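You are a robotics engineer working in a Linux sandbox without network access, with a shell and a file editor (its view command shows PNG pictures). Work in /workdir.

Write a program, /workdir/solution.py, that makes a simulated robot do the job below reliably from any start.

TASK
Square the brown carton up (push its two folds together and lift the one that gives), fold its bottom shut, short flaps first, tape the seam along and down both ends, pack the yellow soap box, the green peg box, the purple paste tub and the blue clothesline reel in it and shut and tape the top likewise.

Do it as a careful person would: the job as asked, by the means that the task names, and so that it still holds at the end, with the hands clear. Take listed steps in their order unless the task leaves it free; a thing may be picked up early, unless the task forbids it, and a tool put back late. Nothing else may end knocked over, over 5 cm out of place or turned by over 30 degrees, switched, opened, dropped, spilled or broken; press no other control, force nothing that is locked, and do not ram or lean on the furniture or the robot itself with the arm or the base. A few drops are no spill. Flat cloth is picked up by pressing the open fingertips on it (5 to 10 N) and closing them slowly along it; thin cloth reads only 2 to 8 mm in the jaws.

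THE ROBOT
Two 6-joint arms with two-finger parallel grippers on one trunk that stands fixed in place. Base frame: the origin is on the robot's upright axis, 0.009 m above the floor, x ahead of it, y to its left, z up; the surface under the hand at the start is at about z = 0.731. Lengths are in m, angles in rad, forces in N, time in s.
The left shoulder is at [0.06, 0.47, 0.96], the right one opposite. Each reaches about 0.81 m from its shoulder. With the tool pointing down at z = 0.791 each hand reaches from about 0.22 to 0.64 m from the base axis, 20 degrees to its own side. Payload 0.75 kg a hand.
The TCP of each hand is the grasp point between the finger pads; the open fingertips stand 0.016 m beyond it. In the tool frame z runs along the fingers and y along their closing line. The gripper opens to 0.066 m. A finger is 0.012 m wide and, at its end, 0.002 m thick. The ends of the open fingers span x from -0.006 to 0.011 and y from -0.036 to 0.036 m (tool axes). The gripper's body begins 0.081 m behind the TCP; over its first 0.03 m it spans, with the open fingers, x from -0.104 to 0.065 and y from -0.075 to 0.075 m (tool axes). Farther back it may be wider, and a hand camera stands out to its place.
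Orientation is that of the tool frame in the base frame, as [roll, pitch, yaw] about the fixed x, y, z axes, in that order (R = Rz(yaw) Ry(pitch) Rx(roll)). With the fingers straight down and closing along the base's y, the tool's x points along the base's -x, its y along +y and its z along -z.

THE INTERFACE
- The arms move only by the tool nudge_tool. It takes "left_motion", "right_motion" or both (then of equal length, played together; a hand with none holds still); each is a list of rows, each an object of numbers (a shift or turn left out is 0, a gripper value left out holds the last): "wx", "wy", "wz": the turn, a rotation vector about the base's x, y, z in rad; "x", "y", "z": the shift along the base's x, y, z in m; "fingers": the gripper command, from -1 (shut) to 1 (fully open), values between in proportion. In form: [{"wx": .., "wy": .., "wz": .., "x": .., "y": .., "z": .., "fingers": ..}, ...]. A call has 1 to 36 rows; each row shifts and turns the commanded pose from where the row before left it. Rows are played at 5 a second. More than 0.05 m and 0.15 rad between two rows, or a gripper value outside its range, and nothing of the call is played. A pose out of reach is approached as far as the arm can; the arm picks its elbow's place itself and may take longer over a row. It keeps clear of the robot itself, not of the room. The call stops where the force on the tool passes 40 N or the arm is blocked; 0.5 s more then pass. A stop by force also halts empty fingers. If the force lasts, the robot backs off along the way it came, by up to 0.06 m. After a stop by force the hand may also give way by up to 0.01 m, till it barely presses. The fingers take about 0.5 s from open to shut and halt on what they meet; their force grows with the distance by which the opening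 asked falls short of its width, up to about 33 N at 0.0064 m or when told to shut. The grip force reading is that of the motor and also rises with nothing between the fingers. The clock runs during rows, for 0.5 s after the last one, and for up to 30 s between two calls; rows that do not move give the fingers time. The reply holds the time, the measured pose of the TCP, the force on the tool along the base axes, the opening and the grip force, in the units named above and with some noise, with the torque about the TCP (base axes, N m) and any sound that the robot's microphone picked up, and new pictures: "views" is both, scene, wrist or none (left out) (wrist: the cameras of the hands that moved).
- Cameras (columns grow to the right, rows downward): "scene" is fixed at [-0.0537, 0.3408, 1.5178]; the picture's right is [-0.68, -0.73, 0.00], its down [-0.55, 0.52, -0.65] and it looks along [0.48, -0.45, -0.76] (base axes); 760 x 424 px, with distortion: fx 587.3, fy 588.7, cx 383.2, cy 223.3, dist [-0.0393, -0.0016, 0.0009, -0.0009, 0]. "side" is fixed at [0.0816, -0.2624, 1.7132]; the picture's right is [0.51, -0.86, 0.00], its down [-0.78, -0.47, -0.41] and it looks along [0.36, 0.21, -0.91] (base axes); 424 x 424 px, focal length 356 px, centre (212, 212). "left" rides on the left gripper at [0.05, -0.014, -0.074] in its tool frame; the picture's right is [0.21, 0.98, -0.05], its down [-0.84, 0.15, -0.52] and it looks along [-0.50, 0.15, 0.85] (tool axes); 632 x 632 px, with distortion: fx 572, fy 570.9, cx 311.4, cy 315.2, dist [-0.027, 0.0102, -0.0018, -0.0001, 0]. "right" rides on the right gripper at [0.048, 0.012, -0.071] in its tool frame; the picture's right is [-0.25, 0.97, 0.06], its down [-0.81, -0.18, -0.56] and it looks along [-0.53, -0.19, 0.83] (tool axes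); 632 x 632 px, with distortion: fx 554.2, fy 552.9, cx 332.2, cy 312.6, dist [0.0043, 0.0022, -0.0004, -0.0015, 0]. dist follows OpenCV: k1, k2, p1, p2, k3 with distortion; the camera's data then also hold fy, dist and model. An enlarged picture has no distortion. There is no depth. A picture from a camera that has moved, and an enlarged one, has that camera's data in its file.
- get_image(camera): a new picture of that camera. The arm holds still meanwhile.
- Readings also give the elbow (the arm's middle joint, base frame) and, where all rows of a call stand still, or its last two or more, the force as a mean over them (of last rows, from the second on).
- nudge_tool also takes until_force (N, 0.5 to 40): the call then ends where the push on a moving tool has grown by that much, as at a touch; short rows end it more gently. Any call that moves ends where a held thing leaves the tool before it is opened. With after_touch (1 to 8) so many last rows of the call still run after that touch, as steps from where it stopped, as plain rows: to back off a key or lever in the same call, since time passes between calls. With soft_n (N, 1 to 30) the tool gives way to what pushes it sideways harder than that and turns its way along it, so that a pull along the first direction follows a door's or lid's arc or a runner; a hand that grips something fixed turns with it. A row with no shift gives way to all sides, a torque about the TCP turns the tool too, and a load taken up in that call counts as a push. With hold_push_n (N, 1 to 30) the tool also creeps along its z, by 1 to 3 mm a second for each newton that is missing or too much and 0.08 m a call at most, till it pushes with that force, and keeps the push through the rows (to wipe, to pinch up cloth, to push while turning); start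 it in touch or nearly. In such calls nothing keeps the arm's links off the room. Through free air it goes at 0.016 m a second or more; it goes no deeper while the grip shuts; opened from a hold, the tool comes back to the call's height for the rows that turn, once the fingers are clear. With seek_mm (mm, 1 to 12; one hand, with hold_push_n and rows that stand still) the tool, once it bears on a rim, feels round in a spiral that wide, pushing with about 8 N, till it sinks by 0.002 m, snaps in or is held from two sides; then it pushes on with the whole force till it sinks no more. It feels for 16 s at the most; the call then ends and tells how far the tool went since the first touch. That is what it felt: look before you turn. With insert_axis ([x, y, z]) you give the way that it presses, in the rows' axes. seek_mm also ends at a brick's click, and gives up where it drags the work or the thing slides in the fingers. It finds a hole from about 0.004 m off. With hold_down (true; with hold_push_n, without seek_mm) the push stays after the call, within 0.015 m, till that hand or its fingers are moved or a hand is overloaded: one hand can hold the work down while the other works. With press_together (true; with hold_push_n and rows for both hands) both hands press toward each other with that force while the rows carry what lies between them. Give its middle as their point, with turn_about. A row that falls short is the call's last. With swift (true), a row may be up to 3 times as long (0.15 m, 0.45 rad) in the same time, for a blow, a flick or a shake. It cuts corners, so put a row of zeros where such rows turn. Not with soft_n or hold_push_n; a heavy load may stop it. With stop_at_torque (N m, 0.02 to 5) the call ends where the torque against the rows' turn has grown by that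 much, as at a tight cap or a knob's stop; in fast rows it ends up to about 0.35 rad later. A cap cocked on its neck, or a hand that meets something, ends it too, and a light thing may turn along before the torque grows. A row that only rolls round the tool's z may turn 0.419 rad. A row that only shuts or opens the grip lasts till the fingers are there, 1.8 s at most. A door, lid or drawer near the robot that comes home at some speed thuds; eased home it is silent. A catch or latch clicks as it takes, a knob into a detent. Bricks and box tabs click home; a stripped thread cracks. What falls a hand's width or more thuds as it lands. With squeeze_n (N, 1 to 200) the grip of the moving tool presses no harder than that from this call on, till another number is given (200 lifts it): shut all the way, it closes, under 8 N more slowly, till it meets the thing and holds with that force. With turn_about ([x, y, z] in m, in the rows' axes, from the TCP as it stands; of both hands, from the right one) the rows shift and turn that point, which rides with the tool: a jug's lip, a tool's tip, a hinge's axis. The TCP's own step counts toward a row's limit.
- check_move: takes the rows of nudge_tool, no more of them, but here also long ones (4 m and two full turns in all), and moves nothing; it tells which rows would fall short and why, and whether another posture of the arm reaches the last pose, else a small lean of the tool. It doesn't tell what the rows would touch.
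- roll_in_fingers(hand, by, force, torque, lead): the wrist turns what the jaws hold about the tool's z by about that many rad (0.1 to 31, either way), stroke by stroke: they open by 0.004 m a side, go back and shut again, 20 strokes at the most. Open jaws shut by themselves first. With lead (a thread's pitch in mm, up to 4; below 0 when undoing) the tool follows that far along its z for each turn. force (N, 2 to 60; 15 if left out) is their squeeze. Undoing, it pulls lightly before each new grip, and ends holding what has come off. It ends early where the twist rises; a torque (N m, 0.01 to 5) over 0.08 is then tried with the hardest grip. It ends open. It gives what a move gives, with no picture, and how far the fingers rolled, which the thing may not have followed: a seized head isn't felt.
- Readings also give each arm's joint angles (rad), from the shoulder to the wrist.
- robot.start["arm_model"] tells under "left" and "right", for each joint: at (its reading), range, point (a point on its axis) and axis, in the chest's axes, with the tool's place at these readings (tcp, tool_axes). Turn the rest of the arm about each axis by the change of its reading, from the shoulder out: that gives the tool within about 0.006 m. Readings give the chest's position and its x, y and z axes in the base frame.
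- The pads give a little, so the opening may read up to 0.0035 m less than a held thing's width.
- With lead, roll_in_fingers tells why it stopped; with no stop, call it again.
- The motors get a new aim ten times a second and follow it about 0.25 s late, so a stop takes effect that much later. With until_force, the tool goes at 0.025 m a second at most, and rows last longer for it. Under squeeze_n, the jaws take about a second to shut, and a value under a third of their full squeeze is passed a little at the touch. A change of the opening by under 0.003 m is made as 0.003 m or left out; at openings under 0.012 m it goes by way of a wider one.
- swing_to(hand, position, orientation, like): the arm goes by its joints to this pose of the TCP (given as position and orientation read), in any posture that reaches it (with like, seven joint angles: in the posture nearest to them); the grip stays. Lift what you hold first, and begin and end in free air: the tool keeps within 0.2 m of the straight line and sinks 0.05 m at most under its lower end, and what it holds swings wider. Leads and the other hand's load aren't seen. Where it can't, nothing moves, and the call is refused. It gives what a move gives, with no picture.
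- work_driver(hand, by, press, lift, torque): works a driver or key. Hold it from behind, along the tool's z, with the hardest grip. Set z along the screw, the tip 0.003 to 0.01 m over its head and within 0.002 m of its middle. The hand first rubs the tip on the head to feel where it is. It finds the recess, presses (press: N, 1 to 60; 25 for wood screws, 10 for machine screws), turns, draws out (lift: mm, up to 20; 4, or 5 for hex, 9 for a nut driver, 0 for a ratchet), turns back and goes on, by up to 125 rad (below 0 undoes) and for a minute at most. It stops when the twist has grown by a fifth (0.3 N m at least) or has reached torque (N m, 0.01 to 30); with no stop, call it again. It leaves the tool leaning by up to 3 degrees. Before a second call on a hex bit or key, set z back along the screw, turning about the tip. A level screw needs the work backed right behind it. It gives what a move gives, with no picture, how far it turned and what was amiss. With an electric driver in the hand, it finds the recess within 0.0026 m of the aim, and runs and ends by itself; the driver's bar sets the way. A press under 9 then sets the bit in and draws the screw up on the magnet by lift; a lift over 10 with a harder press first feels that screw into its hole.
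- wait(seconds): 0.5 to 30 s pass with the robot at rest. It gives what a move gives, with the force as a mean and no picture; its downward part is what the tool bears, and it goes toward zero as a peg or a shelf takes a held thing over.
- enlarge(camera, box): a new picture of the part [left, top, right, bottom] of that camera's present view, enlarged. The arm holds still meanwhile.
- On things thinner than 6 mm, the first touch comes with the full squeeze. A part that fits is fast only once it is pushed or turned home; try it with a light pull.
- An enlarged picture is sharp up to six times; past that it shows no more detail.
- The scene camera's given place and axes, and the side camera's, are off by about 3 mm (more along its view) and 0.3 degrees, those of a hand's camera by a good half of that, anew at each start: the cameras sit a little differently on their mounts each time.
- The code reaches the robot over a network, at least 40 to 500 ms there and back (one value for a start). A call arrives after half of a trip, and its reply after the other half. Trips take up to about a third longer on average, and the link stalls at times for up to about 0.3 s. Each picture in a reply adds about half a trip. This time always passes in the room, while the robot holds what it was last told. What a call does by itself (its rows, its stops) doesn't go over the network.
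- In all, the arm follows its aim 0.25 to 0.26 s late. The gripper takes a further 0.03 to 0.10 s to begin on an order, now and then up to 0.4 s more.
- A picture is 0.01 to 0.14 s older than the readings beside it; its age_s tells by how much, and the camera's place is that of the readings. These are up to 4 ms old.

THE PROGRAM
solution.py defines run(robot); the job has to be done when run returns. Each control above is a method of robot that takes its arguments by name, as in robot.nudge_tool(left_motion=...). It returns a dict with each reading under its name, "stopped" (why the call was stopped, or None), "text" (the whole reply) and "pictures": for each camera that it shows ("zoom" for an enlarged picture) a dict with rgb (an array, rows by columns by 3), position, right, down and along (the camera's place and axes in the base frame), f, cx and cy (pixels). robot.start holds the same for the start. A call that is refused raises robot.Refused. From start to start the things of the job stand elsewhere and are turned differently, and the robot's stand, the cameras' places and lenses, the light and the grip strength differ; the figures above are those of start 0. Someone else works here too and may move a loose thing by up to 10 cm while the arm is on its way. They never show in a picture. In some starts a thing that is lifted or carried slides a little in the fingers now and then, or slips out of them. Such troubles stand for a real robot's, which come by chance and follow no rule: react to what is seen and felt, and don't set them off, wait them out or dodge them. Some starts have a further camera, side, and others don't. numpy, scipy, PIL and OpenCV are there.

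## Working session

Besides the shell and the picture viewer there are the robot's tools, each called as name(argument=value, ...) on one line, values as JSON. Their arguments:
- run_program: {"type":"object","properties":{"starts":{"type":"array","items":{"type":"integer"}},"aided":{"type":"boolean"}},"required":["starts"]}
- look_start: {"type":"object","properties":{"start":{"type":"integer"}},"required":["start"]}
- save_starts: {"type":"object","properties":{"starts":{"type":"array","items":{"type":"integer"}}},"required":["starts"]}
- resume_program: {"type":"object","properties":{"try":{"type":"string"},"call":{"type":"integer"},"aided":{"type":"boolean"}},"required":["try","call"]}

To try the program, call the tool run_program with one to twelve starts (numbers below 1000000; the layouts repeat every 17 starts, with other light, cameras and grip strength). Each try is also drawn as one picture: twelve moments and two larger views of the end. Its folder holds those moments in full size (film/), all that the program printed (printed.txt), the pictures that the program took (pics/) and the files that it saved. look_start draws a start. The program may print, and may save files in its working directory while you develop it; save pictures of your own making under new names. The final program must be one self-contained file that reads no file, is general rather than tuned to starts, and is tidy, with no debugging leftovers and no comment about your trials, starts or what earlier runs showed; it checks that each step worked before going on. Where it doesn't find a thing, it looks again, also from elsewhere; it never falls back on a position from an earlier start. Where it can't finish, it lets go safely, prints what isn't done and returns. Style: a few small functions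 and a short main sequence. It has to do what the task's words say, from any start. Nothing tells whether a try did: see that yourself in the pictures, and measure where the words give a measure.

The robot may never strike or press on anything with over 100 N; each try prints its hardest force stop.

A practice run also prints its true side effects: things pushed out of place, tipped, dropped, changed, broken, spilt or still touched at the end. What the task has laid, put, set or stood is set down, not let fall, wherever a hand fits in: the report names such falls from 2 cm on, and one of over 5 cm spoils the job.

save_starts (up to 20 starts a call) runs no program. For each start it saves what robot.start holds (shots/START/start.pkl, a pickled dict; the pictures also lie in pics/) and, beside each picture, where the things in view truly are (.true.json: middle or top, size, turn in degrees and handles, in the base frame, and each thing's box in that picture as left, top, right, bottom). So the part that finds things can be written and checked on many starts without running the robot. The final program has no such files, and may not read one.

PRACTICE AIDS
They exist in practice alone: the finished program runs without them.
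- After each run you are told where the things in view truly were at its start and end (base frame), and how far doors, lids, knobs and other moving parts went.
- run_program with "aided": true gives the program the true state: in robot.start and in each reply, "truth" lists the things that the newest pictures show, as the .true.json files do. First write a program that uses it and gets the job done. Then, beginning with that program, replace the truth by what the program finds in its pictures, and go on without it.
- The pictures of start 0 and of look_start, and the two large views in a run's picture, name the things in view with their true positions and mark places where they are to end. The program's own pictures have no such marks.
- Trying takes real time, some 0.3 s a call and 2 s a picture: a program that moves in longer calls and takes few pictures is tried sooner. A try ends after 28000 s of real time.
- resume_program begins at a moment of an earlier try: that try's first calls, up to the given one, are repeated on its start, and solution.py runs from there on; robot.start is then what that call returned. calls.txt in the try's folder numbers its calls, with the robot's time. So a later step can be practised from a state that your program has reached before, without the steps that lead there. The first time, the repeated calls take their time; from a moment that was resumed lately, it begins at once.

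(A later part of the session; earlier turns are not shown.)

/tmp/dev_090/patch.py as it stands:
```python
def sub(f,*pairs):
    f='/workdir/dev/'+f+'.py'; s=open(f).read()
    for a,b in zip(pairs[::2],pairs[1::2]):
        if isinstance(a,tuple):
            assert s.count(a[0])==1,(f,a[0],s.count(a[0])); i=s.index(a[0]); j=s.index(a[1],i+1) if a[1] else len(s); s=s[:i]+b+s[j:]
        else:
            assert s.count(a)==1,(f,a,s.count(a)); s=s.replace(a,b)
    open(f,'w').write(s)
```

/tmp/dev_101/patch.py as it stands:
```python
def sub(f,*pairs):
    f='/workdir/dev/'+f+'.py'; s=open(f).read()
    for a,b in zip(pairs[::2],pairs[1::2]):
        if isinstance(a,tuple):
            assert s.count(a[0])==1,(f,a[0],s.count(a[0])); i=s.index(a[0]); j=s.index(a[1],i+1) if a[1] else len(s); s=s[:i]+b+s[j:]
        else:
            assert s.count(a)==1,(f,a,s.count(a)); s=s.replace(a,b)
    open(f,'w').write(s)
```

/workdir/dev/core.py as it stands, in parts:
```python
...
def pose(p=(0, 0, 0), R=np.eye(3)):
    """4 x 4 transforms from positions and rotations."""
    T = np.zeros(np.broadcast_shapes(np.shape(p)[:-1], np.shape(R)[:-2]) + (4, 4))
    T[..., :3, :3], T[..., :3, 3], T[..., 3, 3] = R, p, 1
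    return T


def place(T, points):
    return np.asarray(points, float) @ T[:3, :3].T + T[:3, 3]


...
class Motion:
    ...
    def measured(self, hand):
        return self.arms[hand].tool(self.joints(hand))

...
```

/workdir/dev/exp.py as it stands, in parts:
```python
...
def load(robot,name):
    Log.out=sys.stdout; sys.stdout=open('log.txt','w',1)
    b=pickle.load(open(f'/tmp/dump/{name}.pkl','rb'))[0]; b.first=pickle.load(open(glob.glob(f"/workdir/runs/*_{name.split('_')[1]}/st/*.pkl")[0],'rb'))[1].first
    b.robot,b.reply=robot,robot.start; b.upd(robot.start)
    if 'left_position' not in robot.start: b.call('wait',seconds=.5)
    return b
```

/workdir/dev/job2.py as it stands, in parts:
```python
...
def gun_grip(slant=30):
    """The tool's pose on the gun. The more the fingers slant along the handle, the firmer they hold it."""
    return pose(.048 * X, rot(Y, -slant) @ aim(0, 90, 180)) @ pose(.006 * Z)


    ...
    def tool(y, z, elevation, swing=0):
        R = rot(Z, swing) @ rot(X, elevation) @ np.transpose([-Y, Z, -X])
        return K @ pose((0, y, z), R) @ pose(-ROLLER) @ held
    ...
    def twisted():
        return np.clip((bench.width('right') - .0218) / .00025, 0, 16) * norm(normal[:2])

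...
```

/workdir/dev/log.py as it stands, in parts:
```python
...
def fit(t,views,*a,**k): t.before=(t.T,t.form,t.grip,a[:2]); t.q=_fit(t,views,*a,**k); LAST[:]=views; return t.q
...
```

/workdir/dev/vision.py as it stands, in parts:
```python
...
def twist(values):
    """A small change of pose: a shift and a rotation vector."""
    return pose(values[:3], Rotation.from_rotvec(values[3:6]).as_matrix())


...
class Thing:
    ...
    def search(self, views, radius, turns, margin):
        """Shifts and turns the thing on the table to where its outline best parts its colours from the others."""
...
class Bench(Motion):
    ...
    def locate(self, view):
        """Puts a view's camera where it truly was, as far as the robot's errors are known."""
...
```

```bash
cd /workdir && f() { dev/l $1 $2 $3 | grep -v ' carton q\|^place\|^reach\| gun q0.[0-9]* (.*err.*)$' | sed 's/^tint\( [0-9-]*\)\{16\}/tint…/' | cut -c1-200; }; f 126_start72 905 998; echo; f 126_start72 1120 1208; echo;  f 126_start72 1330 1450; echo; f 126_start84 905 995; echo; f 126_start84 1130 1231; echo; f 126_start84 1350 1500; cat dev/t42.py
```

```text
r 8N1t0 r 8N1t0 r 7N1t0 r 7N2t0 r 8N1t0    916 roller (-3 107 15) true (6 99 14) e90 sw-4 ln0 a38 tw0 rl-4 w21.8 F[ 1.2  1.2 -7.7]
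3N-6t2    934 roller (-7 135 -18) true (-4 134 -20) e37 sw-1 ln0 a38 tw-1 rl0 w22.2 F[ 0.6 -2.9  1.6]
4N-4t4 4N-3t6 3N-3t10 [938] snap, rip 4N-7t14 5N-3t16 5N-3t16 r, snap, rip 5N-2t16    943 roller (7 105 -15) true (-11 135 -52) e40 sw-5 ln0 a30 tw-14 rl-10 w26.7 F[ 1.4 
tint… 57 59 5 49 49 50 0 71 72
tint… 57 59 11 49 49 50 0 78 78
tint… 57 60 11 54 52 54 0 84 82
!! 998 the tape has a gap ['tape_top:579', 'tape:477']

4N-6t1    1145 roller (-6 136 -15) true (-2 136 -16) e36 sw0 ln0 a40 tw-1 rl0 w22.1 F[ 2.3 -2.1  1.3]
6N-6t2 5N-6t4 5N-6t5 5N-5t6 4N-7t9 [1151] snap, rip 4N-4t10 5N-6t11    1154 roller (4 117 -22) true (-2 136 -45) e40 sw-2 ln0 a36 tw-10 rl-6 w24.6 F[ 3.4 -4.  -2.9]
tint… 55 58 57 51 50 52 0 68 73
tint… 55 58 57 51 50 52 1 78 73
tint… 60 59 57 52 51 52 1 85 81
!! 1208 the tape has a gap ['tape_top:579', 'tape:477']

3N-7t2    1350 roller (-7 135 -15) true (-5 136 -18) e37 sw-1 ln0 a36 tw-3 rl0 w22.4 F[ 2.7 -1.   0.6]
5N-6t5 4N-5t7 r 5N-5t8 5N-5t9 r, snap, rip 5N-5t10    1357 roller (0 118 -31) true (-13 136 -50) e39 sw-5 ln0 a30 tw-10 rl-6 w24.2 F[ 3.  -3.9 -2.1]
tint… 56 58 59 50 49 53 72 74 73
== 1391 done: taping the top

r 13N-11t0 r 9N-12t0 r 9N-11t0 r 9N-11t0 2N5t0 [913] snap 6N7t0 9N8t0 9N9t0    917 roller (8 108 4) true (-7 139 -2) e99 sw-6 ln6 a34 tw-10 rl-6 w24.3 F[ -6.7  -2.2 -10.5
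r 7N-33t16 8N-29t16    936 roller (7 134 13) true (1 136 -19) e33 sw-2 ln-4 a35 tw-16 rl-13 w27.9 F[ 1.3 -5.8  3.9]
8N-10t16 5N-8t16 5N-9t16    941 roller (12 136 -16) true (4 141 -48) e35 sw-21 ln-3 a34 tw-16 rl-13 w27.9 F[ 1.4 -4.3 -1. ]
tint… 50 52 53 3 2 0 5 69 67
tint… 51 53 53 39 62 45 5 69 67
tint… 51 53 53 62 62 45 5 69 67
!! 995 the tape has a gap ['tape_top:579', 'tape:477']

r 7N2t0 r 7N3t0 r 7N3t0 7N2t0 r 9N3t0 r 9N3t0    1149 roller (5 101 12) true (-6 105 15) e92 sw-3 ln3 a36 tw-1 rl-3 w21.9 F[-2.5  0.6 -9.2]
4N-6t2    1169 roller (1 130 -15) true (8 134 -16) e30 sw2 ln0 a36 tw-2 rl0 w22.2 F[ 2.  -2.4  2.4]
5N-5t3 [1171] snap, rip 5N-6t6 5N-6t9 [1173] snap, rip 5N-9t12 6N-10t15    1176 roller (11 109 -23) true (7 136 -53) e34 sw2 ln0 a32 tw-13 rl-6 w25.6 F[ 1.6 -5.8  0.4]
tint… 51 51 49 40 43 32 4 68 66
tint… 51 51 50 40 43 34 4 68 66
tint… 51 51 50 56 52 57 4 68 66
!! 1231 the tape has a gap ['tape_top:579', 'tape:477']

r 9N-3t0 r 9N-3t0 r 9N-3t0 r 9N-3t0 r 9N-4t0    1364 roller (2 102 17) true (-3 104 15) e91 sw-1 ln1 a40 tw-2 rl-1 w21.9 F[ -1.4   1.5 -11.7]
3N-10t5 3N-9t8 r 4N-10t11    1384 roller (6 116 -4) true (2 137 -25) e38 sw-2 ln-2 a37 tw-11 rl-7 w24.5 F[ 0.6 -3.4  3.7]
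5N-12t16 r 5N-10t16 r 5N-10t16 [1388] snap, rip 5N-10t16    1390 roller (12 106 -19) true (-4 136 -52) e39 sw-4 ln-2 a33 tw-15 rl-12 w27.0 F[ 0.3 -5.9 0.3]
tint… 52 50 52 40 42 30 68 66 68
== 1425 done: taping the top
from log import *
import job3,re
run=sys.argv[1]
for d in sorted(glob.glob(f'../runs/{run}_start*')):
    L=open(d+'/log.txt').read(); n=re.findall(r'(\d+) held\S+ \S+ \S+ w\d+ gun',L)
    if not n: continue
    b=pickle.load(open(f'/tmp/dump/{os.path.basename(d)}_{n[1]}.pkl','rb'))[0]
    print(d[-2:],'F',b.reply['right_finger_force'])
    for l in L.split('\n'):
        l=re.sub(r'\[\d+\] rip','r',l); l=re.sub(r' +',' ',l)
        if re.search(r'place carton.*\[( *[\d.]+){8}',l): print('    ',l[13:].replace('. ',' '))
        m=re.search(r'true \(\S+ (\d+) (\S+)\) e(\S+)',l)
        if m and int(m[1])>120: print('       ',re.sub(r'\d+ roller \(.*?\) ','',l).split(' w2')[0])
```

```bash
cd /workdir; cd dev; cat > t57.py <<'E'
import glob,re,sys
for run in sys.argv[1:]:
  for d in sorted(glob.glob(f'../runs/{run}_start*')):
    L=open(d+'/log.txt').read(); L=re.sub(r'\[\d+\] rip','r',L); L=re.sub(r'\[\d+\] ','',L).replace(', ',',').replace('snap,rip','SR'); L=re.sub(r' +',' ',L).split('\n'); cur=None
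    for i,l in enumerate(L):
        m=re.search(r'^(.*?) \d+ roller \(\S+ (\d+) (\S+)\) true \(\S+ (\d+) (\S+)\) e(\S+)',l)
        if m and int(m[4])>120 and int(m[6])<60:
            s=re.sub(r'N-?\d+t','t',m[1].strip())+f' <{m[5]}>'
            if cur is None: cur=f'{d[-2:]} e{m[6]} '+s
            else: cur+=' '+s
        if l.startswith(' tint') and cur: print(cur,'|',*[int(int(x)>14) for x in l.split()[-4:]]); cur=None
E
python3 t57.py 122 126
```

```text
08 e16 r 5t0 <-17> 6t0 5t0 6t0 r 4t1 <-51> | 1 1 1 1
08 e23 r 4t0 <-12> 6t0 r 5t1 r 5t1 <-47> | 1 1 1 1
52 e17 r 5t0 <-17> 6t0 r 5t0 r 4t0 <-51> | 1 1 1 1
52 e36 3t0 <-14> 5t0 r 5t2 5t2 r,SR 4t4 <-49> | 1 1 1 1
53 e11 r 4t1 <-13> 6t1 r 5t1 r 5t1 <-51> | 1 1 1 1
53 e21 4t1 <-10> 6t1 r 5t1 r 5t1 <-49> | 1 1 1 1
54 e16 r 5t0 <-13> 7t1 r 6t1 r 5t1 <-46> | 1 1 1 1
54 e29 4t0 <-8> r 6t1 5t1 r 5t1 <-48> | 1 1 1 1
56 e22 r 4t1 <-11> 6t1 r 5t1 r 5t1 <-49> | 1 1 1 1
56 e23 r 4t1 <-16> 6t1 r 5t1 r,SR 5t1 <-50> | 1 1 1 1
58 e5 r 4t0 <-6> 6t1 r 5t1 r 5t1 <-42> | 1 1 1 1
58 e20 r 4t1 <-6> 6t1 r 5t1 r 4t1 <-45> | 1 1 1 1
59 e20 3t1 <-4> 5t1 r 4t2 r 5t4 r 4t5 <-47> | 1 1 1 1
59 e37 3t2 <-13> 5t4 5t5 r 4t9 4t14 5t16 6t16 r 5t16 <-42> | 1 1 1 1
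61 e6 r 4t1 <-15> 6t1 r 5t1 r 5t1 <-50> | 1 1 1 1
61 e29 4t0 <-14> 5t1 5t1 5t1 r 5t1 SR 4t2 <-54> | 1 1 1 1
62 e6 r 5t0 <-15> 7t0 r 5t0 r 5t0 <-53> | 1 1 1 1
62 e28 r 5t0 <-13> 7t1 r 6t1 r,SR 4t2 <-53> | 1 1 1 1
63 e24 r 4t1 <-14> 5t2 r 5t5 r 5t6 <-49> | 1 1 1 1
63 e23 r 5t1 <-11> 7t2 r 6t2 r 5t2 <-45> | 1 1 1 1
64 e35 2t2 3t5 2t6 2t9 2t13 3t14 r 3t15 <-12> 5t16 r 5t16 r 5t16 <-50> | 1 1 1 1
64 e37 4t0 <-20> 6t0 r 5t0 r,SR 4t0 <-59> | 0 0 1 1
64 e20 2t0 0t0 -1t0 <-23> -1t1 0t1 0t1 0t1 <-51> | 1 1 1 1
65 e22 r 5t0 <-14> 6t0 r 5t1 r 5t1 <-54> | 1 1 1 1
65 e22 r 5t0 <-12> 7t0 r 5t0 r 5t0 <-48> | 1 1 1 1
67 e14 3t0 <-12> 4t0 5t0 4t0 4t1 4t1 r 4t2 5t2 r 4t2 <-50> | 0 1 1 1
67 e34 5t1 <-11> 6t1 5t1 5t2 5t4 SR 5t5 5t6 <-46> | 1 0 1 1
67 e28 4t1 <-10> 5t1 r 5t1 r 3t4 <-54> | 1 1 1 1
68 e17 r 4t0 <-19> 5t0 5t1 5t1 6t1 4t2 5t2 5t4 <-54> | 1 1 1 1
68 e21 r 5t0 <-10> 7t0 5t1 r 6t1 <-48> | 1 1 1 1
72 e23 r 5t2 <-15> 6t3 r 5t4 r 6t4 <-48> | 1 1 1 1
72 e37 3t2 <-20> 4t4 4t6 3t10 SR 4t14 5t16 5t16 r,SR 5t16 <-52> | 1 0 1 1
72 e36 4t1 <-16> 6t2 5t4 5t5 5t6 4t9 SR 4t10 5t11 <-45> | 1 0 1 1
72 e37 3t2 <-18> 5t5 4t7 r 5t8 5t9 r,SR 5t10 <-50> | 1 1 1 1
74 e6 r 4t0 <-16> 6t0 r 5t0 r 5t0 <-52> | 1 1 1 1
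74 e22 r 4t0 <-13> 6t0 r 5t0 r,SR 5t1 <-54> | 1 1 1 1
77 e5 r 6t2 <-9> 8t4 r 6t4 r 5t4 <-41> | 1 1 1 1
77 e28 5t1 <-13> 6t1 r 5t2 r,SR 5t4 <-53> | 1 1 1 1
78 e23 4t2 <-18> r 5t5 5t8 r 5t10 <-55> | 1 1 1 1
78 e22 r 5t1 <-14> 6t2 r 5t2 r,SR 4t4 <-53> | 1 1 1 1
79 e4 3t0 <-23> 4t0 4t0 4t0 r 4t0 4t0 r 3t0 <-55> | 0 1 1 1
79 e23 3t0 <-18> r 5t0 5t1 r,SR 4t2 <-56> | 1 1 1 1
80 e21 4t0 <-10> r 6t0 r 5t0 5t0 <-46> | 1 1 1 1
80 e36 3t0 <-11> 5t0 r 5t1 r,SR 4t2 <-49> | 1 1 1 1
81 e10 3t1 <-8> r 5t1 5t1 5t1 5t1 5t1 <-50> | 1 1 0 0
84 e6 r 6t0 <-14> 7t1 r 4t2 r 5t2 <-55> | 1 1 1 1
84 e33 r 7t16 8t16 <-19> 8t16 5t16 5t16 <-48> | 0 0 1 1
84 e30 4t2 <-16> 5t3 SR 5t6 5t9 SR 5t12 6t15 <-53> | 1 0 1 1
84 e38 3t5 3t8 r 4t11 <-25> 5t16 r 5t16 r 5t16 SR 5t16 <-52> | 1 1 1 1
```

```bash
cd /workdir && dev/l 126_start84 860 925 | cut -c1-200; echo; dev/l 126_start68 828 870 | cut -c1-250; echo; dev/l 126_start84 1330 1365
```

```text
864 held(44 -1 -6)a36 w22 gun q0.74 (469 -465)-162 err (-3 -5 2)(-3 -1 4)
867 carton q0.94 (391 -217)17 err (1 -3 1) r(0 0 0) 3/2 89/90 90/90 90/90 93/93
r, snap, rip 3N-2t5 3N-1t9 3N-5t14 4N-3t16    874 roller (21 -113 -10) true (-4 -138 -53) e125 sw2 ln2 a30 tw15 rl8 w26.2 F[-2.8  3.7  3. ]
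[875] snap, rip 4N-5t6 r 3N-5t10 4N-8t15 5N-4t16    881 roller (21 -115 21) true (13 -138 -28) e124 sw-3 ln-2 a35 tw14 rl9 w26.6 F[-4.8  3.9  4.1]
886 carton q0.90 (391 -216)17 err (1 -2 0) r(0 0 0) 3/2 89/90 90/90 90/90 93/93
890 held(29 -1 -10)a42 w22 gun q0.72 (439 -389)-163 err (-2 -2 1)(0 -2 3)
r 7N4t0 r 8N0t0 r 8N1t0 r 8N0t0    898 roller (2 -26 14) true (0 -19 15) e92 sw-1 ln1 a41 tw-1 rl1 w21.9 F[-5.4  0.8 -6.3]
r    903 carton q0.98 (392 -216)17 err (2 -2 -2) r(0 0 0) 3/2 90/90 90/90 91/90 93/93
907 held(45 0 -10)a41 w22 gun q0.69 (412 -274)-164 err (0 -4 17)(-2 2 19)
r 13N-11t0 r 9N-12t0 r 9N-11t0 r 9N-11t0 2N5t0 [913] snap 6N7t0 9N8t0 9N9t0    917 roller (8 108 4) true (-7 139 -2) e99 sw-6 ln6 a34 tw-10 rl-6 w24.3 F[ -6.7  -2.2 -10.5
923 held(48 0 -10)a39 w24 gun q0.61 (376 -150)-163 err (2 -4 19)(-2 -3 19)

831 held(46 1 -9)a34 w22 gun q0.71 (513 -634)52 err (1 0 -1)(13 -1 -1)
837 held(46 -3 -6)a33 w22 gun q0.69 (498 -462)-164 err (8 0 0)(-2 5 2)
840 carton q0.93 (409 -211)19 err (-1 1 2) r(0 0 0) 2/2 89/90 90/90 89/90 94/96
r 5N-0t0    844 roller (1 -130 -36) true (-1 -137 -44) e127 sw1 ln-3 a35 tw2 rl-1 w21.8 F[ 2.4  5.  -2.9]
r 4N0t1    848 roller (0 -127 -4) true (-3 -138 -14) e126 sw1 ln-3 a34 tw3 rl0 w22.1 F[ 2.5  5.1 -1.8]
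853 carton q0.88 (409 -212)19 err (-1 0 1) r(0 0 0) 2/2 88/90 90/90 88/90 94/96
857 held(42 -1 -10)a35 w22 gun q0.68 (465 -385)-161 err (2 0 -6)(-3 13 -5)
5N8t0 8N9t0 9N9t0 11N5t0 9N7t0 10N6t0 9N6t0    868 roller (2 -25 9) true (-30 -32 16) e89 sw5 ln9 a26 tw0 rl2 w21.8 F[  9.1  -1.  -15.5]
!! 868 the tape does not stick ['tape_top:579', 'tape:471', 'tape_seam:414']
[869] snap    874 held(45 0 -8)a28 w22 gun q0.71 (438 -262)-163 err (-1 1 -2)(0 2 -1)

1336 carton q0.88 (396 -192)23 err (2 -3 -2) r(0 0 0) 3/2 85/90 90/90 87/90 78/93
1340 held(42 -1 -14)a43 w22 gun q0.71 (459 -364)-157 err (1 -4 4)(-3 -3 4)
[1343] snap, rip 9N-2t0 r 10N-6t0 r 9N-4t0 r 9N-5t0    1348 roller (1 -26 18) true (-5 -14 15) e94 sw0 ln2 a41 tw-2 rl3 w21.9 F[  1.7  0.3 -11.1]
1353 carton q0.98 (397 -192)23 err (3 -2 -2) r(0 0 0) 3/2 85/90 90/90 87/90 78/93
1357 held(39 -1 -14)a42 w22 gun q0.61 (420 -249)-160 err (1 -3 1)(1 -2 3)
r 9N-3t0 r 9N-3t0 r 9N-3t0 r 9N-3t0 r 9N-4t0    1364 roller (2 102 17) true (-3 104 15) e91 sw-1 ln1 a40 tw-2 rl-1 w21.9 F[ -1.4   1.5 -11.7]
```

```bash
cd /workdir/dev && cat > t58.py <<'E'
import glob,re,sys,numpy as np
n=0
for run in sys.argv[1:]:
  for d in sorted(glob.glob(f'../runs/{run}_start*')):
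    for m in re.finditer(r'(\d+) (held\S+ \S+ \S+ w\d+) gun (q\S+) .*?err \((.*?)\)\((.*?)\)',open(d+'/log.txt').read()):
        e=np.array(m[5].split(),float); n+=1
        if np.linalg.norm(e)>12: print(d[8:],m[1],m[2],m[3],m[4],'|',m[5])
print(n)
E
python3 t58.py 122 126
```

```text
122_start1008 246 held(48 1 -6)a30 w22 q0.85 4 4 -0 | 11 2 5
122_start1008 320 held(45 -2 -3)a31 w22 q0.80 2 5 -3 | 7 10 -6
122_start1008 324 held(42 -2 -3)a13 w22 q0.77 -1 -4 -12 | 53 35 32
122_start1008 740 held(50 -4 -13)a36 w22 q0.68 14 -1 5 | -3 12 -5
122_start56 363 held(43 -4 7)a14 w22 q0.76 -21 6 -15 | 51 2 16
122_start58 259 held(52 -2 -9)a33 w22 q0.86 1 2 -1 | 2 -14 -6
122_start58 340 held(49 -1 -8)a28 w22 q0.87 1 -6 -3 | -10 0 -7
122_start58 805 held(49 2 -3)a33 w22 q0.76 4 -4 -5 | 2 -13 -9
122_start59 358 held(39 1 -9)a33 w22 q0.82 -2 6 -4 | -2 13 -4
122_start59 383 held(39 1 -7)a36 w22 q0.89 -1 6 -3 | -2 12 -6
122_start59 388 held(39 1 1)a40 w22 q0.84 4 2 -2 | 5 -14 0
122_start59 869 held(46 -1 -7)a36 w22 q0.81 5 8 -0 | 14 14 6
122_start59 927 held(43 1 -7)a38 w22 q0.84 -2 6 -4 | 1 15 -4
122_start60 305 held(40 -1 1)a40 w25 q0.17 6 -43 96 | 93 -140 69
122_start61 403 held(50 -2 -2)a20 w22 q0.81 -10 1 -6 | 26 5 5
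122_start62 420 held(48 -2 -6)a31 w22 q0.67 -3 3 1 | -13 -15 -3
122_start62 922 held(43 -2 -2)a40 w22 q0.79 -8 -3 -3 | -24 -3 -4
122_start64 408 held(49 -2 -5)a39 w22 q0.77 -10 16 5 | 5 -14 17
122_start64 1204 held(33 2 -4)a25 w22 q0.74 -6 5 -3 | -4 -13 -1
126_start65 899 held(46 1 -15)a36 w22 q0.77 3 12 1 | -3 -11 -4
126_start66 389 held(40 1 5)a62 w27 q0.23 -4 57 53 | -191 152 15
126_start68 831 held(46 1 -9)a34 w22 q0.71 1 0 -1 | 13 -1 -1
126_start68 857 held(42 -1 -10)a35 w22 q0.68 2 -0 -6 | -3 13 -5
126_start68 879 held(48 3 -9)a27 w22 q0.67 2 -2 2 | 13 -6 0
126_start68 909 held(48 2 -9)a31 w22 q0.71 1 -1 0 | 13 -4 -3
126_start72 871 held(44 1 -9)a36 w22 q0.69 -4 2 1 | -10 7 3
126_start72 1307 held(39 -2 -10)a39 w22 q0.63 -2 -1 -2 | -13 10 -4
126_start74 273 held(44 1 -8)a33 w22 q0.85 -5 -5 -1 | -8 -10 -0
126_start74 317 held(41 -2 -4)a25 w22 q0.72 5 -1 -4 | -15 -5 -5
126_start74 330 held(41 -4 -10)a26 w22 q0.61 -0 -5 -4 | -15 -7 -6
126_start74 360 held(50 -2 -4)a24 w22 q0.63 -10 8 -4 | -7 -18 10
126_start74 841 held(50 4 -2)a32 w22 q0.71 -7 -7 1 | -13 -6 1
126_start74 927 held(48 -1 -4)a32 w22 q0.79 -2 -3 -2 | -10 -14 2
126_start77 363 held(46 -1 -12)a29 w22 q0.69 1 3 3 | -7 10 3
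126_start77 392 held(37 -4 -3)a39 w22 q0.70 -5 14 -4 | 9 -23 -1
126_start79 396 held(49 -2 -2)a22 w22 q0.72 -9 3 -6 | 5 -14 8
126_start79 944 held(49 -1 -4)a35 w22 q0.72 -5 1 -1 | -5 -11 -0
126_start84 907 held(45 -0 -10)a41 w22 q0.69 -0 -4 17 | -2 2 19
126_start84 923 held(48 -0 -10)a39 w24 q0.61 2 -4 19 | -2 -3 19
126_start84 948 held(38 -7 -19)a46 w23 q0.73 -6 -6 13 | -5 -1 12
126_start84 953 held(48 -3 -10)a44 w22 q0.55 -17 -12 18 | 17 -29 25
126_start84 1141 held(45 0 -10)a40 w22 q0.64 -2 -3 -3 | 12 0 -2
358
```

```bash
cd /workdir/dev && cat > t59.py <<'E'
from log import *
import log,re
from job3 import *
def trial(name,prev):
    b,gun,views=pickle.load(open(f'/tmp/dump/{name}.pkl','rb')); tool=b.measured('right'); errors=[]
    g0=pickle.load(open(f'/tmp/dump/{prev}.pkl','rb'))[1].grip
    def cameras(values):
        errors.append(tool @ twist(values) @ inv(tool))
        for view in filter(lambda v: v.camera != 'right', views):
            b.locate(view); view.T = inv(errors[-1]) @ view.T
    out=[]
    for g in [g0]+[gun_grip() @ pose((.01 - slid) * Z, rot(Y, swivel)) @ pose(-.01 * Z) for swivel, slid in product((0, -15, 15, 32), (0, .015))]:
        gun.T,gun.grip=tool@inv(g),g; q=gun.fit(views,np.r_[IN_HAND,OF_HAND],.03,cameras); gun.T=errors[-1]@gun.T
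        t=b.T['red tape gun']; a,c=gun.T[:3,3]-t['handles'][0],place(gun.T,(.0935,.0167,0))-t['centre']
        out.append((q,gun.support,*(a+(c-a)*2.5),*(inv(gun.T)@tool)[:3,3]))
    return np.array(out)
if __name__=='__main__':
  for a,p in (('126_start84_907','126_start84_890'),('126_start84_923','126_start84_890'),('126_start68_857','126_start68_837')):
    print(a); print(np.round(trial(a,p)*[100,1,*[1e3]*6]).T)
E
python3 t59.py
```

```text
126_start84_907
[[ 66.  64.  61.  69.  65.  64.  65.  63.  61.]
 [136. 105.  98. 141. 113. 120. 126. 112.  90.]
 [ -2.  -3.  -4.  -2.  -5.  -3.  -3.  -1.   3.]
 [ -0.   1.   2.   2.   2.   1.   1.   1.   2.]
 [ 18.  19.  19.  19.  19.  19.  19.  19.  18.]
 [ 44.  45.  44.  45.  45.  45.  44.  44.  44.]
 [ -1.  -0.  -0.  -0.  -0.  -0.  -0.  -0.  -1.]
 [-11. -10. -10. -10. -10. -10. -10. -10.  -9.]]
126_start84_923
[[  67.   57.   28.   38.   34.   58.   43.   39.   36.]
 [  96.   43. -158.  -84. -124.   49.  -43.  -67. -101.]
 [  -2.   -2.  -10.  -32.  -15.   -0.   44.   58.   70.]
 [  -2.   -3.   -5.  -12.   -8.   -2.   13.   14.   20.]
 [   4.   21.   14.   29.   17.   19.   12.   23.   18.]
 [  32.   50.   41.   52.   44.   48.   39.   47.   38.]
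 [  -1.   -1.   -0.   -1.   -1.   -0.   -1.   -1.   -1.]
 [ -10.   -7.    8.   -4.   12.  -10.    1.   -9.    1.]]
126_start68_857
[[ 63.  68.  53.  57.  53.  63.  62.  63.  51.]
 [156. 207.  46.  95.  38. 163. 149. 164.  14.]
 [ -4.  -3.   1.  -2.   2.  -2.  -1.   2.   4.]
 [ 12.  13.  14.   6.   7.  13.  15.   6.  17.]
 [ -6.  -5.  -4.   1.  -3.  -5.  -6.  -2.  -6.]
 [ 41.  42.  44.  49.  45.  42.  41.  45.  41.]
 [ -1.  -1.  -4.  -7.  -7.  -1.  -1.  -0.  -0.]
 [-10. -10.  -6.  -6.  -5. -10.  -9. -11.  -9.]]
```

View /workdir/runs/126_start84/look907.jpg

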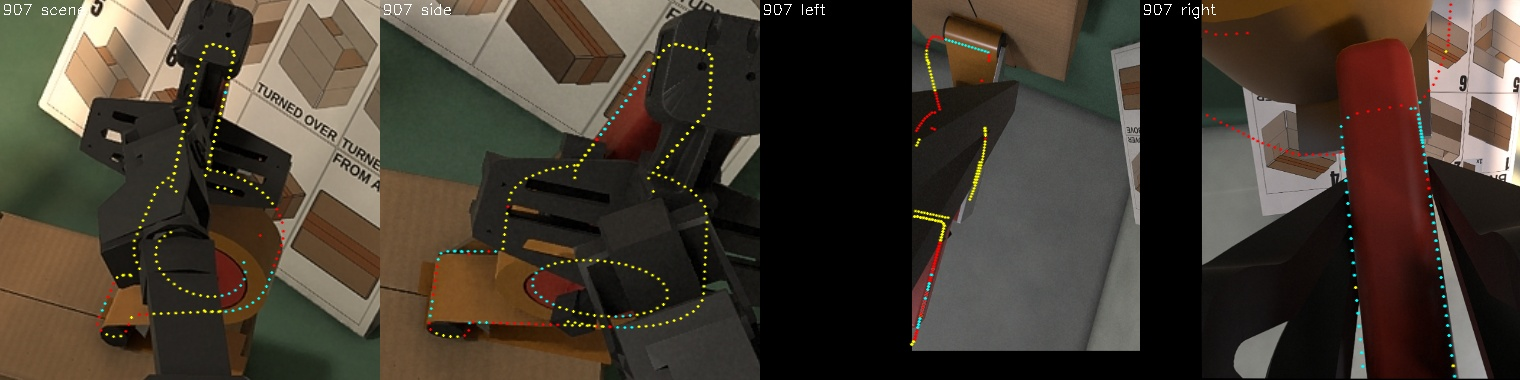

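```bash
cd /workdir/dev && cat > t60.py <<'E'
from log import *
import log,re
from job3 import *
def trial(name,g0):
    b,gun,views=pickle.load(open(f'/tmp/dump/{name}.pkl','rb')); tool=b.measured('right'); errors=[]; now=gun.grip
    def cameras(values):
        errors.append(tool @ twist(values) @ inv(tool))
        for view in filter(lambda v: v.camera != 'right', views):
            b.locate(view); view.T = inv(errors[-1]) @ view.T
    def err():
        t=b.T['red tape gun']; a,c=gun.T[:3,3]-t['handles'][0],place(gun.T,(.0935,.0167,0))-t['centre']; return a+(c-a)*2.5
    out=[(gun.q,0,*err())]
    for g,r in ((now,.006),(now if g0 is None else g0,.008),(pose(-.012*X)@now,.008)):
        gun.T,gun.grip=tool@inv(g),g; q=gun.fit(views,np.r_[IN_HAND,OF_HAND],r,cameras); gun.T=errors[-1]@gun.T
        out.append((q,gun.support,*err()))
    return np.array(out),now
R={}
for d in sorted(glob.glob(f'../runs/{sys.argv[1]}_start*')):
    g=None
    for n in re.findall(r'(\d+) held\S+ \S+ \S+ w\d+ gun',open(d+'/log.txt').read()):
        R[f'{d[8:]}_{n}'],g=trial(f'{d[8:]}_{n}',g)
pickle.dump(R,open(f'/tmp/t60_{sys.argv[1]}.pkl','wb'))
E
export OMP_NUM_THREADS=1; time (python3 t60.py 122 & python3 t60.py 126; wait)
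cat > t61.py <<'E'
import pickle,numpy as np
R={**pickle.load(open('/tmp/t60_122.pkl','rb')),**pickle.load(open('/tmp/t60_126.pkl','rb'))}
A=np.array(list(R.values())); E=np.linalg.norm(A[:,:,2:],axis=2)*1e3; i=np.arange(len(A))
for cols in ([0],[0,1],[0,2],[0,3],[0,2,3],[0,1,2,3]):
    e=E[:,cols][i,A[:,cols,0].argmax(1)]; print(cols,np.median(e).round(1),np.minimum(e,30).mean().round(2),(e>10).sum(),(e>15).sum())
e=E[:,[0,2]][i,A[:,[0,2],0].argmax(1)]
for k,a,x,y in zip(R,A,E,e):
    if abs(y-x[0])>5: print(k,a[:,0].round(2),x.round())
E
python3 t61.py
```

```text
[0] 6.1 7.34 61 23
[0, 1] 6.0 7.21 60 21
[0, 2] 6.0 7.28 60 23
[0, 3] 6.1 7.37 60 25
[0, 2, 3] 6.0 7.31 60 25
[0, 1, 2, 3] 6.0 7.17 59 22
122_start62_420 [0.67 0.65 0.68 0.57] [20. 22. 15. 28.]
126_start81_277 [0.73 0.76 0.76 0.73] [10.  5.  5.  6.]
real	4m38.705s
user	7m58.864s
sys	0m24.620s
```

```bash
cd /workdir/dev && cat > p.py <<'E'
from patch import sub
sub('job2',"""        way = ((.125, .028, 68), (.146, .024, 48), (.147, -.014, e + 10), (.13, -.015, e), (.13, -.032, e), (.13, -.048, e + 4),
""","""        first = np.interp(e, (21, 35), (-.015, -.01))
        way = ((.125, .028, 68), (.146, .024, 48), (.147, first + .001, e + 10), (.13, first, e), (.13, -.032, e), (.13, -.048, e + 4),
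""",
"""            slack, too_hard = np.radians(twisted() - turn) * abs(sway @ normal), short - .15 * force * give
""","""            slack = np.radians(twisted() - turn) * abs(sway @ normal)
""","not due or too_hard > 0 or","not due or short > 1.9 * give or","sunk -= max(too_hard, 0)","sunk -= max(short - .15 * force * give, 0)")
E
python3 p.py; cd ..; dev/l 126_start67 440 475 | cut -c1-150; echo; dev/l 126_start74 508 545| cut -c1-150; echo;  dev/l 126_start79 590 680 | cut -c1-150; sed -n '1,/^STEPS/p' dev/job3.py
```

```text
440 180 (389 -211 914) y18 t(-1 4) 2 nan 0 0 0 lag (-4 2 -3) (1 5 4)
448 carton q0.96 (393 -211)19 err (3 -1 1) r(0 0 0) 1/2 3/1 0/0 -1/0 1/0
== 448 done: turning the carton upright
hard soap 0.6
hard soap 0.6
place soap b [360.   0.] 150 0.2 [0.  0.  0.1 0.1]
455 soap b q0.80 (541 143)79 err (3 -1 1) 0 (-2 -1 0)
!! 458 the fingers do not get round the soap box ['pack:183', 'put_in:165', 'hand_over:141', 'pick:73']
466 found 0.95 soap b q0.86 (518 169)79 err (1 -2 0) -1 (-3 -2 -2)
hard soap 0.1
hard soap 0.1
place soap b [340.   0.] 180 0.2 [0.  0.  0.1 0.1]
470 soap b q0.95 (518 169)79 err (1 -2 1) -1 (-2 -1 -1)

514 soap b q0.91 (333 -165)109 err (0 -3 2) -3 (-1 -1 -1)
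soap(-46 64 -79)t0
== 514 done: packing the soap box
519 found 0.97 peg bo q0.85 (342 -1)30 err (0 -4 0) 0 (-1 1 0)
524 peg bo q0.96 (340 0)30 err (-2 -3 0) 0 (-1 1 0)
!! 527 the fingers do not get round the peg box ['pack:183', 'put_in:166', 'pick:73']
536 found 0.97 peg bo q0.90 (340 59)31 err (-2 -1 0) -1 (0 0 0)
541 peg bo q0.97 (341 56)31 err (-1 -4 -2) -1 (-1 1 0)

605 soap b q0.93 (319 -221)106 err (0 -4 2) -2 (1 -1 0)
soap(-46 64 -78)t0 clot(-48 -13 -80)t4
== 605 done: packing the soap box
610 found 0.87 peg bo q0.87 (462 -42)89 err (0 -7 3) 0 (-2 -6 -5)
hard peg  1.9
hard peg  1.9
place peg bo [480. -60.] 90 2.2 [0.  0.  0.3 1.4]
624 peg bo q0.82 (534 -19)85 err (1 -7 2) -1 (0 -7 -5)
!! 624 the left hand cannot reach its work ['pack:183', 'put_in:165', 'hand_over:141', 'pick:69', 'approach:443', 'go:50', 'go:417']
631 found 0.72 peg bo q0.69 (534 -18)85 err (1 -6 3) -1 (1 -7 -5)
hard peg  4.8
636 peg bo q0.83 (536 -16)86 err (3 -4 3) 0 (1 -7 -5)
647 peg bo q0.79 (496 26)86 err (4 -3 3) 0 (0 -8 -5)
hard peg  1.1
place peg bo [480. -60.] 90 2.7 [0.  0.  0.4 1.9]
655 peg bo q0.75 (498 28)85 err (6 -1 0) -1 (-1 -11 -5)
!! 658 the fingers do not get round the peg box ['pack:183', 'put_in:165', 'hand_over:141', 'pick:73']
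669 found 0.91 peg bo q0.91 (496 25)85 err (4 -4 2) -1 (4 -9 -5)
hard peg  1.1
place peg bo [480. -60.] 90 2.7 [0.  0.  0.4 1.9]
674 peg bo q0.86 (493 26)85 err (1 -3 3) -1 (4 -3 -5)
from job2 import *

# ---------------------------------------------------------------- packing

SLOTS = {'soap box': (-.048, .066), 'peg box': (.042, .06), 'paste tub': (.042, -.022), 'clothesline reel': (-.048, -.016)}


def grip_on(turn, tilt, pitch):
    """A grip across a good, in its frame: turned, tilted toward one finger and pitched about the closing line."""
    R = rot(Z, turn) @ rot(X, tilt) @ rot(Y, pitch) @ aim(0, 90)
    return tip_at(.008 * R[:, 2] * (1, 1, 0) + max(.015, .004 + .033 * abs(R[2, 1])) * Z, R)


def down_to(T, height=.07):
    return [pose(height * Z) @ T, T]


def turns_of(good):
    return range(0, 360, 180 if len(good.form) == 3 else 30)


def slot_of(bench, good):
    """Where a good is let go; it leans toward the middle, since only there the hand fits in."""
    x, y = SLOTS[good.name]
    return bench.things['carton'].T @ pose((x, y, -.085), rot(Y, -555 * x) @ rot(Z, 90))


def packing_grips(bench, good):
    """The grips, with their costs, with which the right hand best reaches into the carton; it takes a box toward one end."""
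    def grip(turn, pitch):
        return pose(rot(Z, turn) @ X * max(good.form[0] / 2 - .03, 0)) @ grip_on(turn, 0, pitch)

    blocks = bench.room('carton', *GOODS) + list(bench.things['carton'].blocks(False))
    rated = [(abs(pitch) / 30 + bench.choose('right', [(0, down_to(slot_of(bench, good) @ grip(turn, pitch), .21))],
                                             blocks, good.form[-2] + .012, None, .008)[0], turn, pitch)
             for turn, pitch in product((0, 180), (0, -8, 8, -15, 15, -22, 22))]
    return [(cost, grip(turn, pitch)) for (cost, _, pitch), turn in product(sorted(rated)[:4], turns_of(good))]


def ground(bench, T):
    """The height of the board, of the carton's bottom or of the table under T."""
    return bench.table + max(height * (block_distance(level(T, bench.table)[:3, 3], bench.things[name].blocks()) < .004)
                             for name, height in (('board', .012), ('carton', .009)))


def find_good(bench, good):
    """Looks for a good that may have fallen, also onto its side, with the nearer hand first."""
    def fitted(sizes):
        good.T, good.form = last, form[sizes]
        bench.discover(good, views, .3, range(0, 180, 15))
        good.T = level(good.T, ground(bench, good.T))
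        return good.fit(views, ON_TABLE), good.T, good.form

    last, form = level(good.T, bench.table + .006), good.form
    faces = ([0, 1, 2], [0, 2, 1]) if 'box' in good.name else ([0, 1], [0, 1, 0])
    for (turn, down), hand in product(((0, 70), (35, 50)), HANDS[::1 if last[1, 3] > 0 else -1]):
        bench.watch(hand, good, turn, down=down)
        views = bench.views(good, False)
        sure, good.T, good.form = max(map(fitted, faces), key=lambda seen: seen[0])
        bench.show(good, f'found {sure:.2f}')  # dev
        if sure > SURE:
            return
        good.T, good.form = last, form
    raise Failed(f'the {good.name} is not to be seen')


def pick(bench, hand, good, grips):
    """Takes a good with the best of the grips."""
    stroke = bench.approach(hand, good, lambda: [(cost, down_to(good.T @ grip)) for cost, grip in grips], .066)
    good.home, good.astray = level(good.T, ground(bench, good.T)), True
    low = good.home @ inv(good.T) @ stroke[1]
    if not bench.follow({hand: [pose(.03 * Z) @ low, low, low]}, 2, .05) or norm(bench.lag(hand)) > .012:
        raise Failed(f'the fingers do not get round the {good.name}')
    bench.grip({hand: 0}, squeeze_n=10)
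    if abs(bench.width(hand) - good.form[-2]) > .01:
        raise Failed(f'the {good.name} is not between the fingers')
    bench.carry(hand, good, .1)
    bench.move({hand: stroke[:1]}, .08, push={hand: NONE})
    bench.check_grip(good)


def set_down(bench, good, T, height, turns=(0,)):
    """Lowers the held good from a height to the pose T and lets go."""
    hand, blocks = good.hand, bench.room('carton', *GOODS) + list(bench.things['carton'].blocks(False))
    strokes = [(0, down_to(T @ pose(R=rot(Z, turn)) @ good.grip, height)) for turn in turns]
    stroke = bench.choose(hand, strokes, blocks, bench.width(hand), None, .008)[1]
    if stroke is None:
        raise Failed(f'the {hand} hand cannot set the {good.name} down')
    goal = bench.go(hand, [(0, stroke)], enough=-1)[1] @ inv(good.grip)
    low = goal @ bench.check_grip(good)
    bench.follow({hand: [pose(z * Z) @ low for z in np.linspace(height, 0, int(height / .05) + 2)] + [low]}, 2, .08)
    bench.press({hand: NONE})
    bench.release(good, bench.width(hand) + .012, T[2, 3])
    bench.move({hand: [low @ pose(-.025 * Z), pose(height * Z) @ low @ pose(-.01 * Z)]}, .08)


def fetching_grips(good):
    return [(abs(tilt) / 6 + abs(pitch) / 30, grip_on(turn, tilt, pitch))
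            for turn, tilt, pitch in product(turns_of(good), (0, 12, -12, 22, -22), range(-45, 46, 15))]


def grip_cost(bench, hand, good, grips, T):
    """The cost of the best of the grips if the good stands at T."""
    return bench.rate(hand, [(cost, down_to(T @ grip)) for cost, grip in grips], .066, (good.name,), .003)


def is_handy(bench, good):
    grips = packing_grips(bench, good)
    return grip_cost(bench, 'right', good, grips, good.T) < grips[0][0] + 1.5


def relay(bench, good, limit):
    """A free spot where the right hand can take a good, and the left hand's grip to bring it there."""
    def costs(T):
        raised = T[2, 3] > bench.table
        yield 8 * bench.crowding(good, .008, but=('board',) * int(raised))
        yield 2000 * raised * max(block_distance(good.corners()[::2] - .004 * Z, board).max(), 0)
        yield grip_cost(bench, 'right', good, right_grips, T) - right_grips[0][0]
        yield grip_cost(bench, 'left', good, left_grips, T) - left_grips[0][0]

    def rated(grips, T):
        return sorted([(grip_cost(bench, 'left', good, [grip], T), grip[1]) for grip in grips], key=lambda g: g[0])

    board = list(bench.things['board'].blocks())
    left_grips, right_grips = rated(fetching_grips(good), good.T)[:8], packing_grips(bench, good)
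    spot = bench.best_place(good, [(3 * np.hypot(x - .35, y), pose((x, y, bench.table + z), rot(Z, yaw))) for x, y, z, yaw in product(
        np.arange(.28, .5, .02), np.arange(-.08, .13, .02), (0, .012), range(0, 360, 30))], costs, limit)
    return spot, rated(left_grips, spot)[:1]


def hand_over(bench, good):
    """The left hand sets a good down for the right one. Only goods that leave no room for this are packed out of turn."""
    others = [other for other in map(bench.things.get, GOODS) if other is not good and not is_packed(bench, other) and is_handy(bench, other)]
    try:
        spot, grips = relay(bench, good, 6 if others else np.inf)
    except Failed:
        if not others:
            raise
        pack(others[0].name, bench)
        return hand_over(bench, good)
    pick(bench, 'left', good, grips)
    set_down(bench, good, spot, .07)
    bench.watch('left', bench.things['carton'], 20, down=45, distance=.55)


def draw_near(bench, good):
    """Slides a good that is hard to take toward the left arm, after setting aside what is in its way."""
    def hard():
        print('   hard', good.name[:4], round(grip_cost(bench, 'left', good, fetching_grips(good), good.T), 1))  # dev
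        return grip_cost(bench, 'left', good, fetching_grips(good), good.T) > 4

    for _ in range(3):
        middle, way = place(good.T, .018 * Z), .048 * unit((bench.arms['left'].shoulder - good.T[:3, 3]) * (1, 1, 0))
        for other in map(bench.things.get, GOODS):
            if other is not good and block_distance(middle + way, other.blocks()) < .04 and hard():
                hand_over(bench, other)
        if not hard():
            return
        bench.drag('left', good, place(inv(good.T), middle - way), middle + .2 * way, 0)


def put_in(bench, good):
    if not is_handy(bench, good):
        draw_near(bench, good)
        hand_over(bench, good)
    pick(bench, 'right', good, packing_grips(bench, good))
    see_carton(bench)
    set_down(bench, good, slot_of(bench, good), .21, turns_of(good))
    good.T = level(good.T, bench.table + .009)
    bench.watch('right', good, down=80, distance=.38)
    bench.look(good, spread=(.02, .02, .003, .05, .05, .1))
    bench.inside()  # dev


def pack(name, bench):
    """A good counts as astray from when it is first touched till it is seen in the carton."""
    for good in map(bench.things.get, GOODS):
        if good.astray:
            find_good(bench, good)
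    good = bench.things[name]
    if not is_packed(bench, good):
        good.astray = True
        put_in(bench, good)
    if not is_packed(bench, good):
        raise Failed(f'the {name} is not in the carton')
    good.astray = False


# ---------------------------------------------------------------- the job

STEPS = [('finding the things', survey), ('squaring the carton up', square_up), ('standing it bottom up', stand_up),
```

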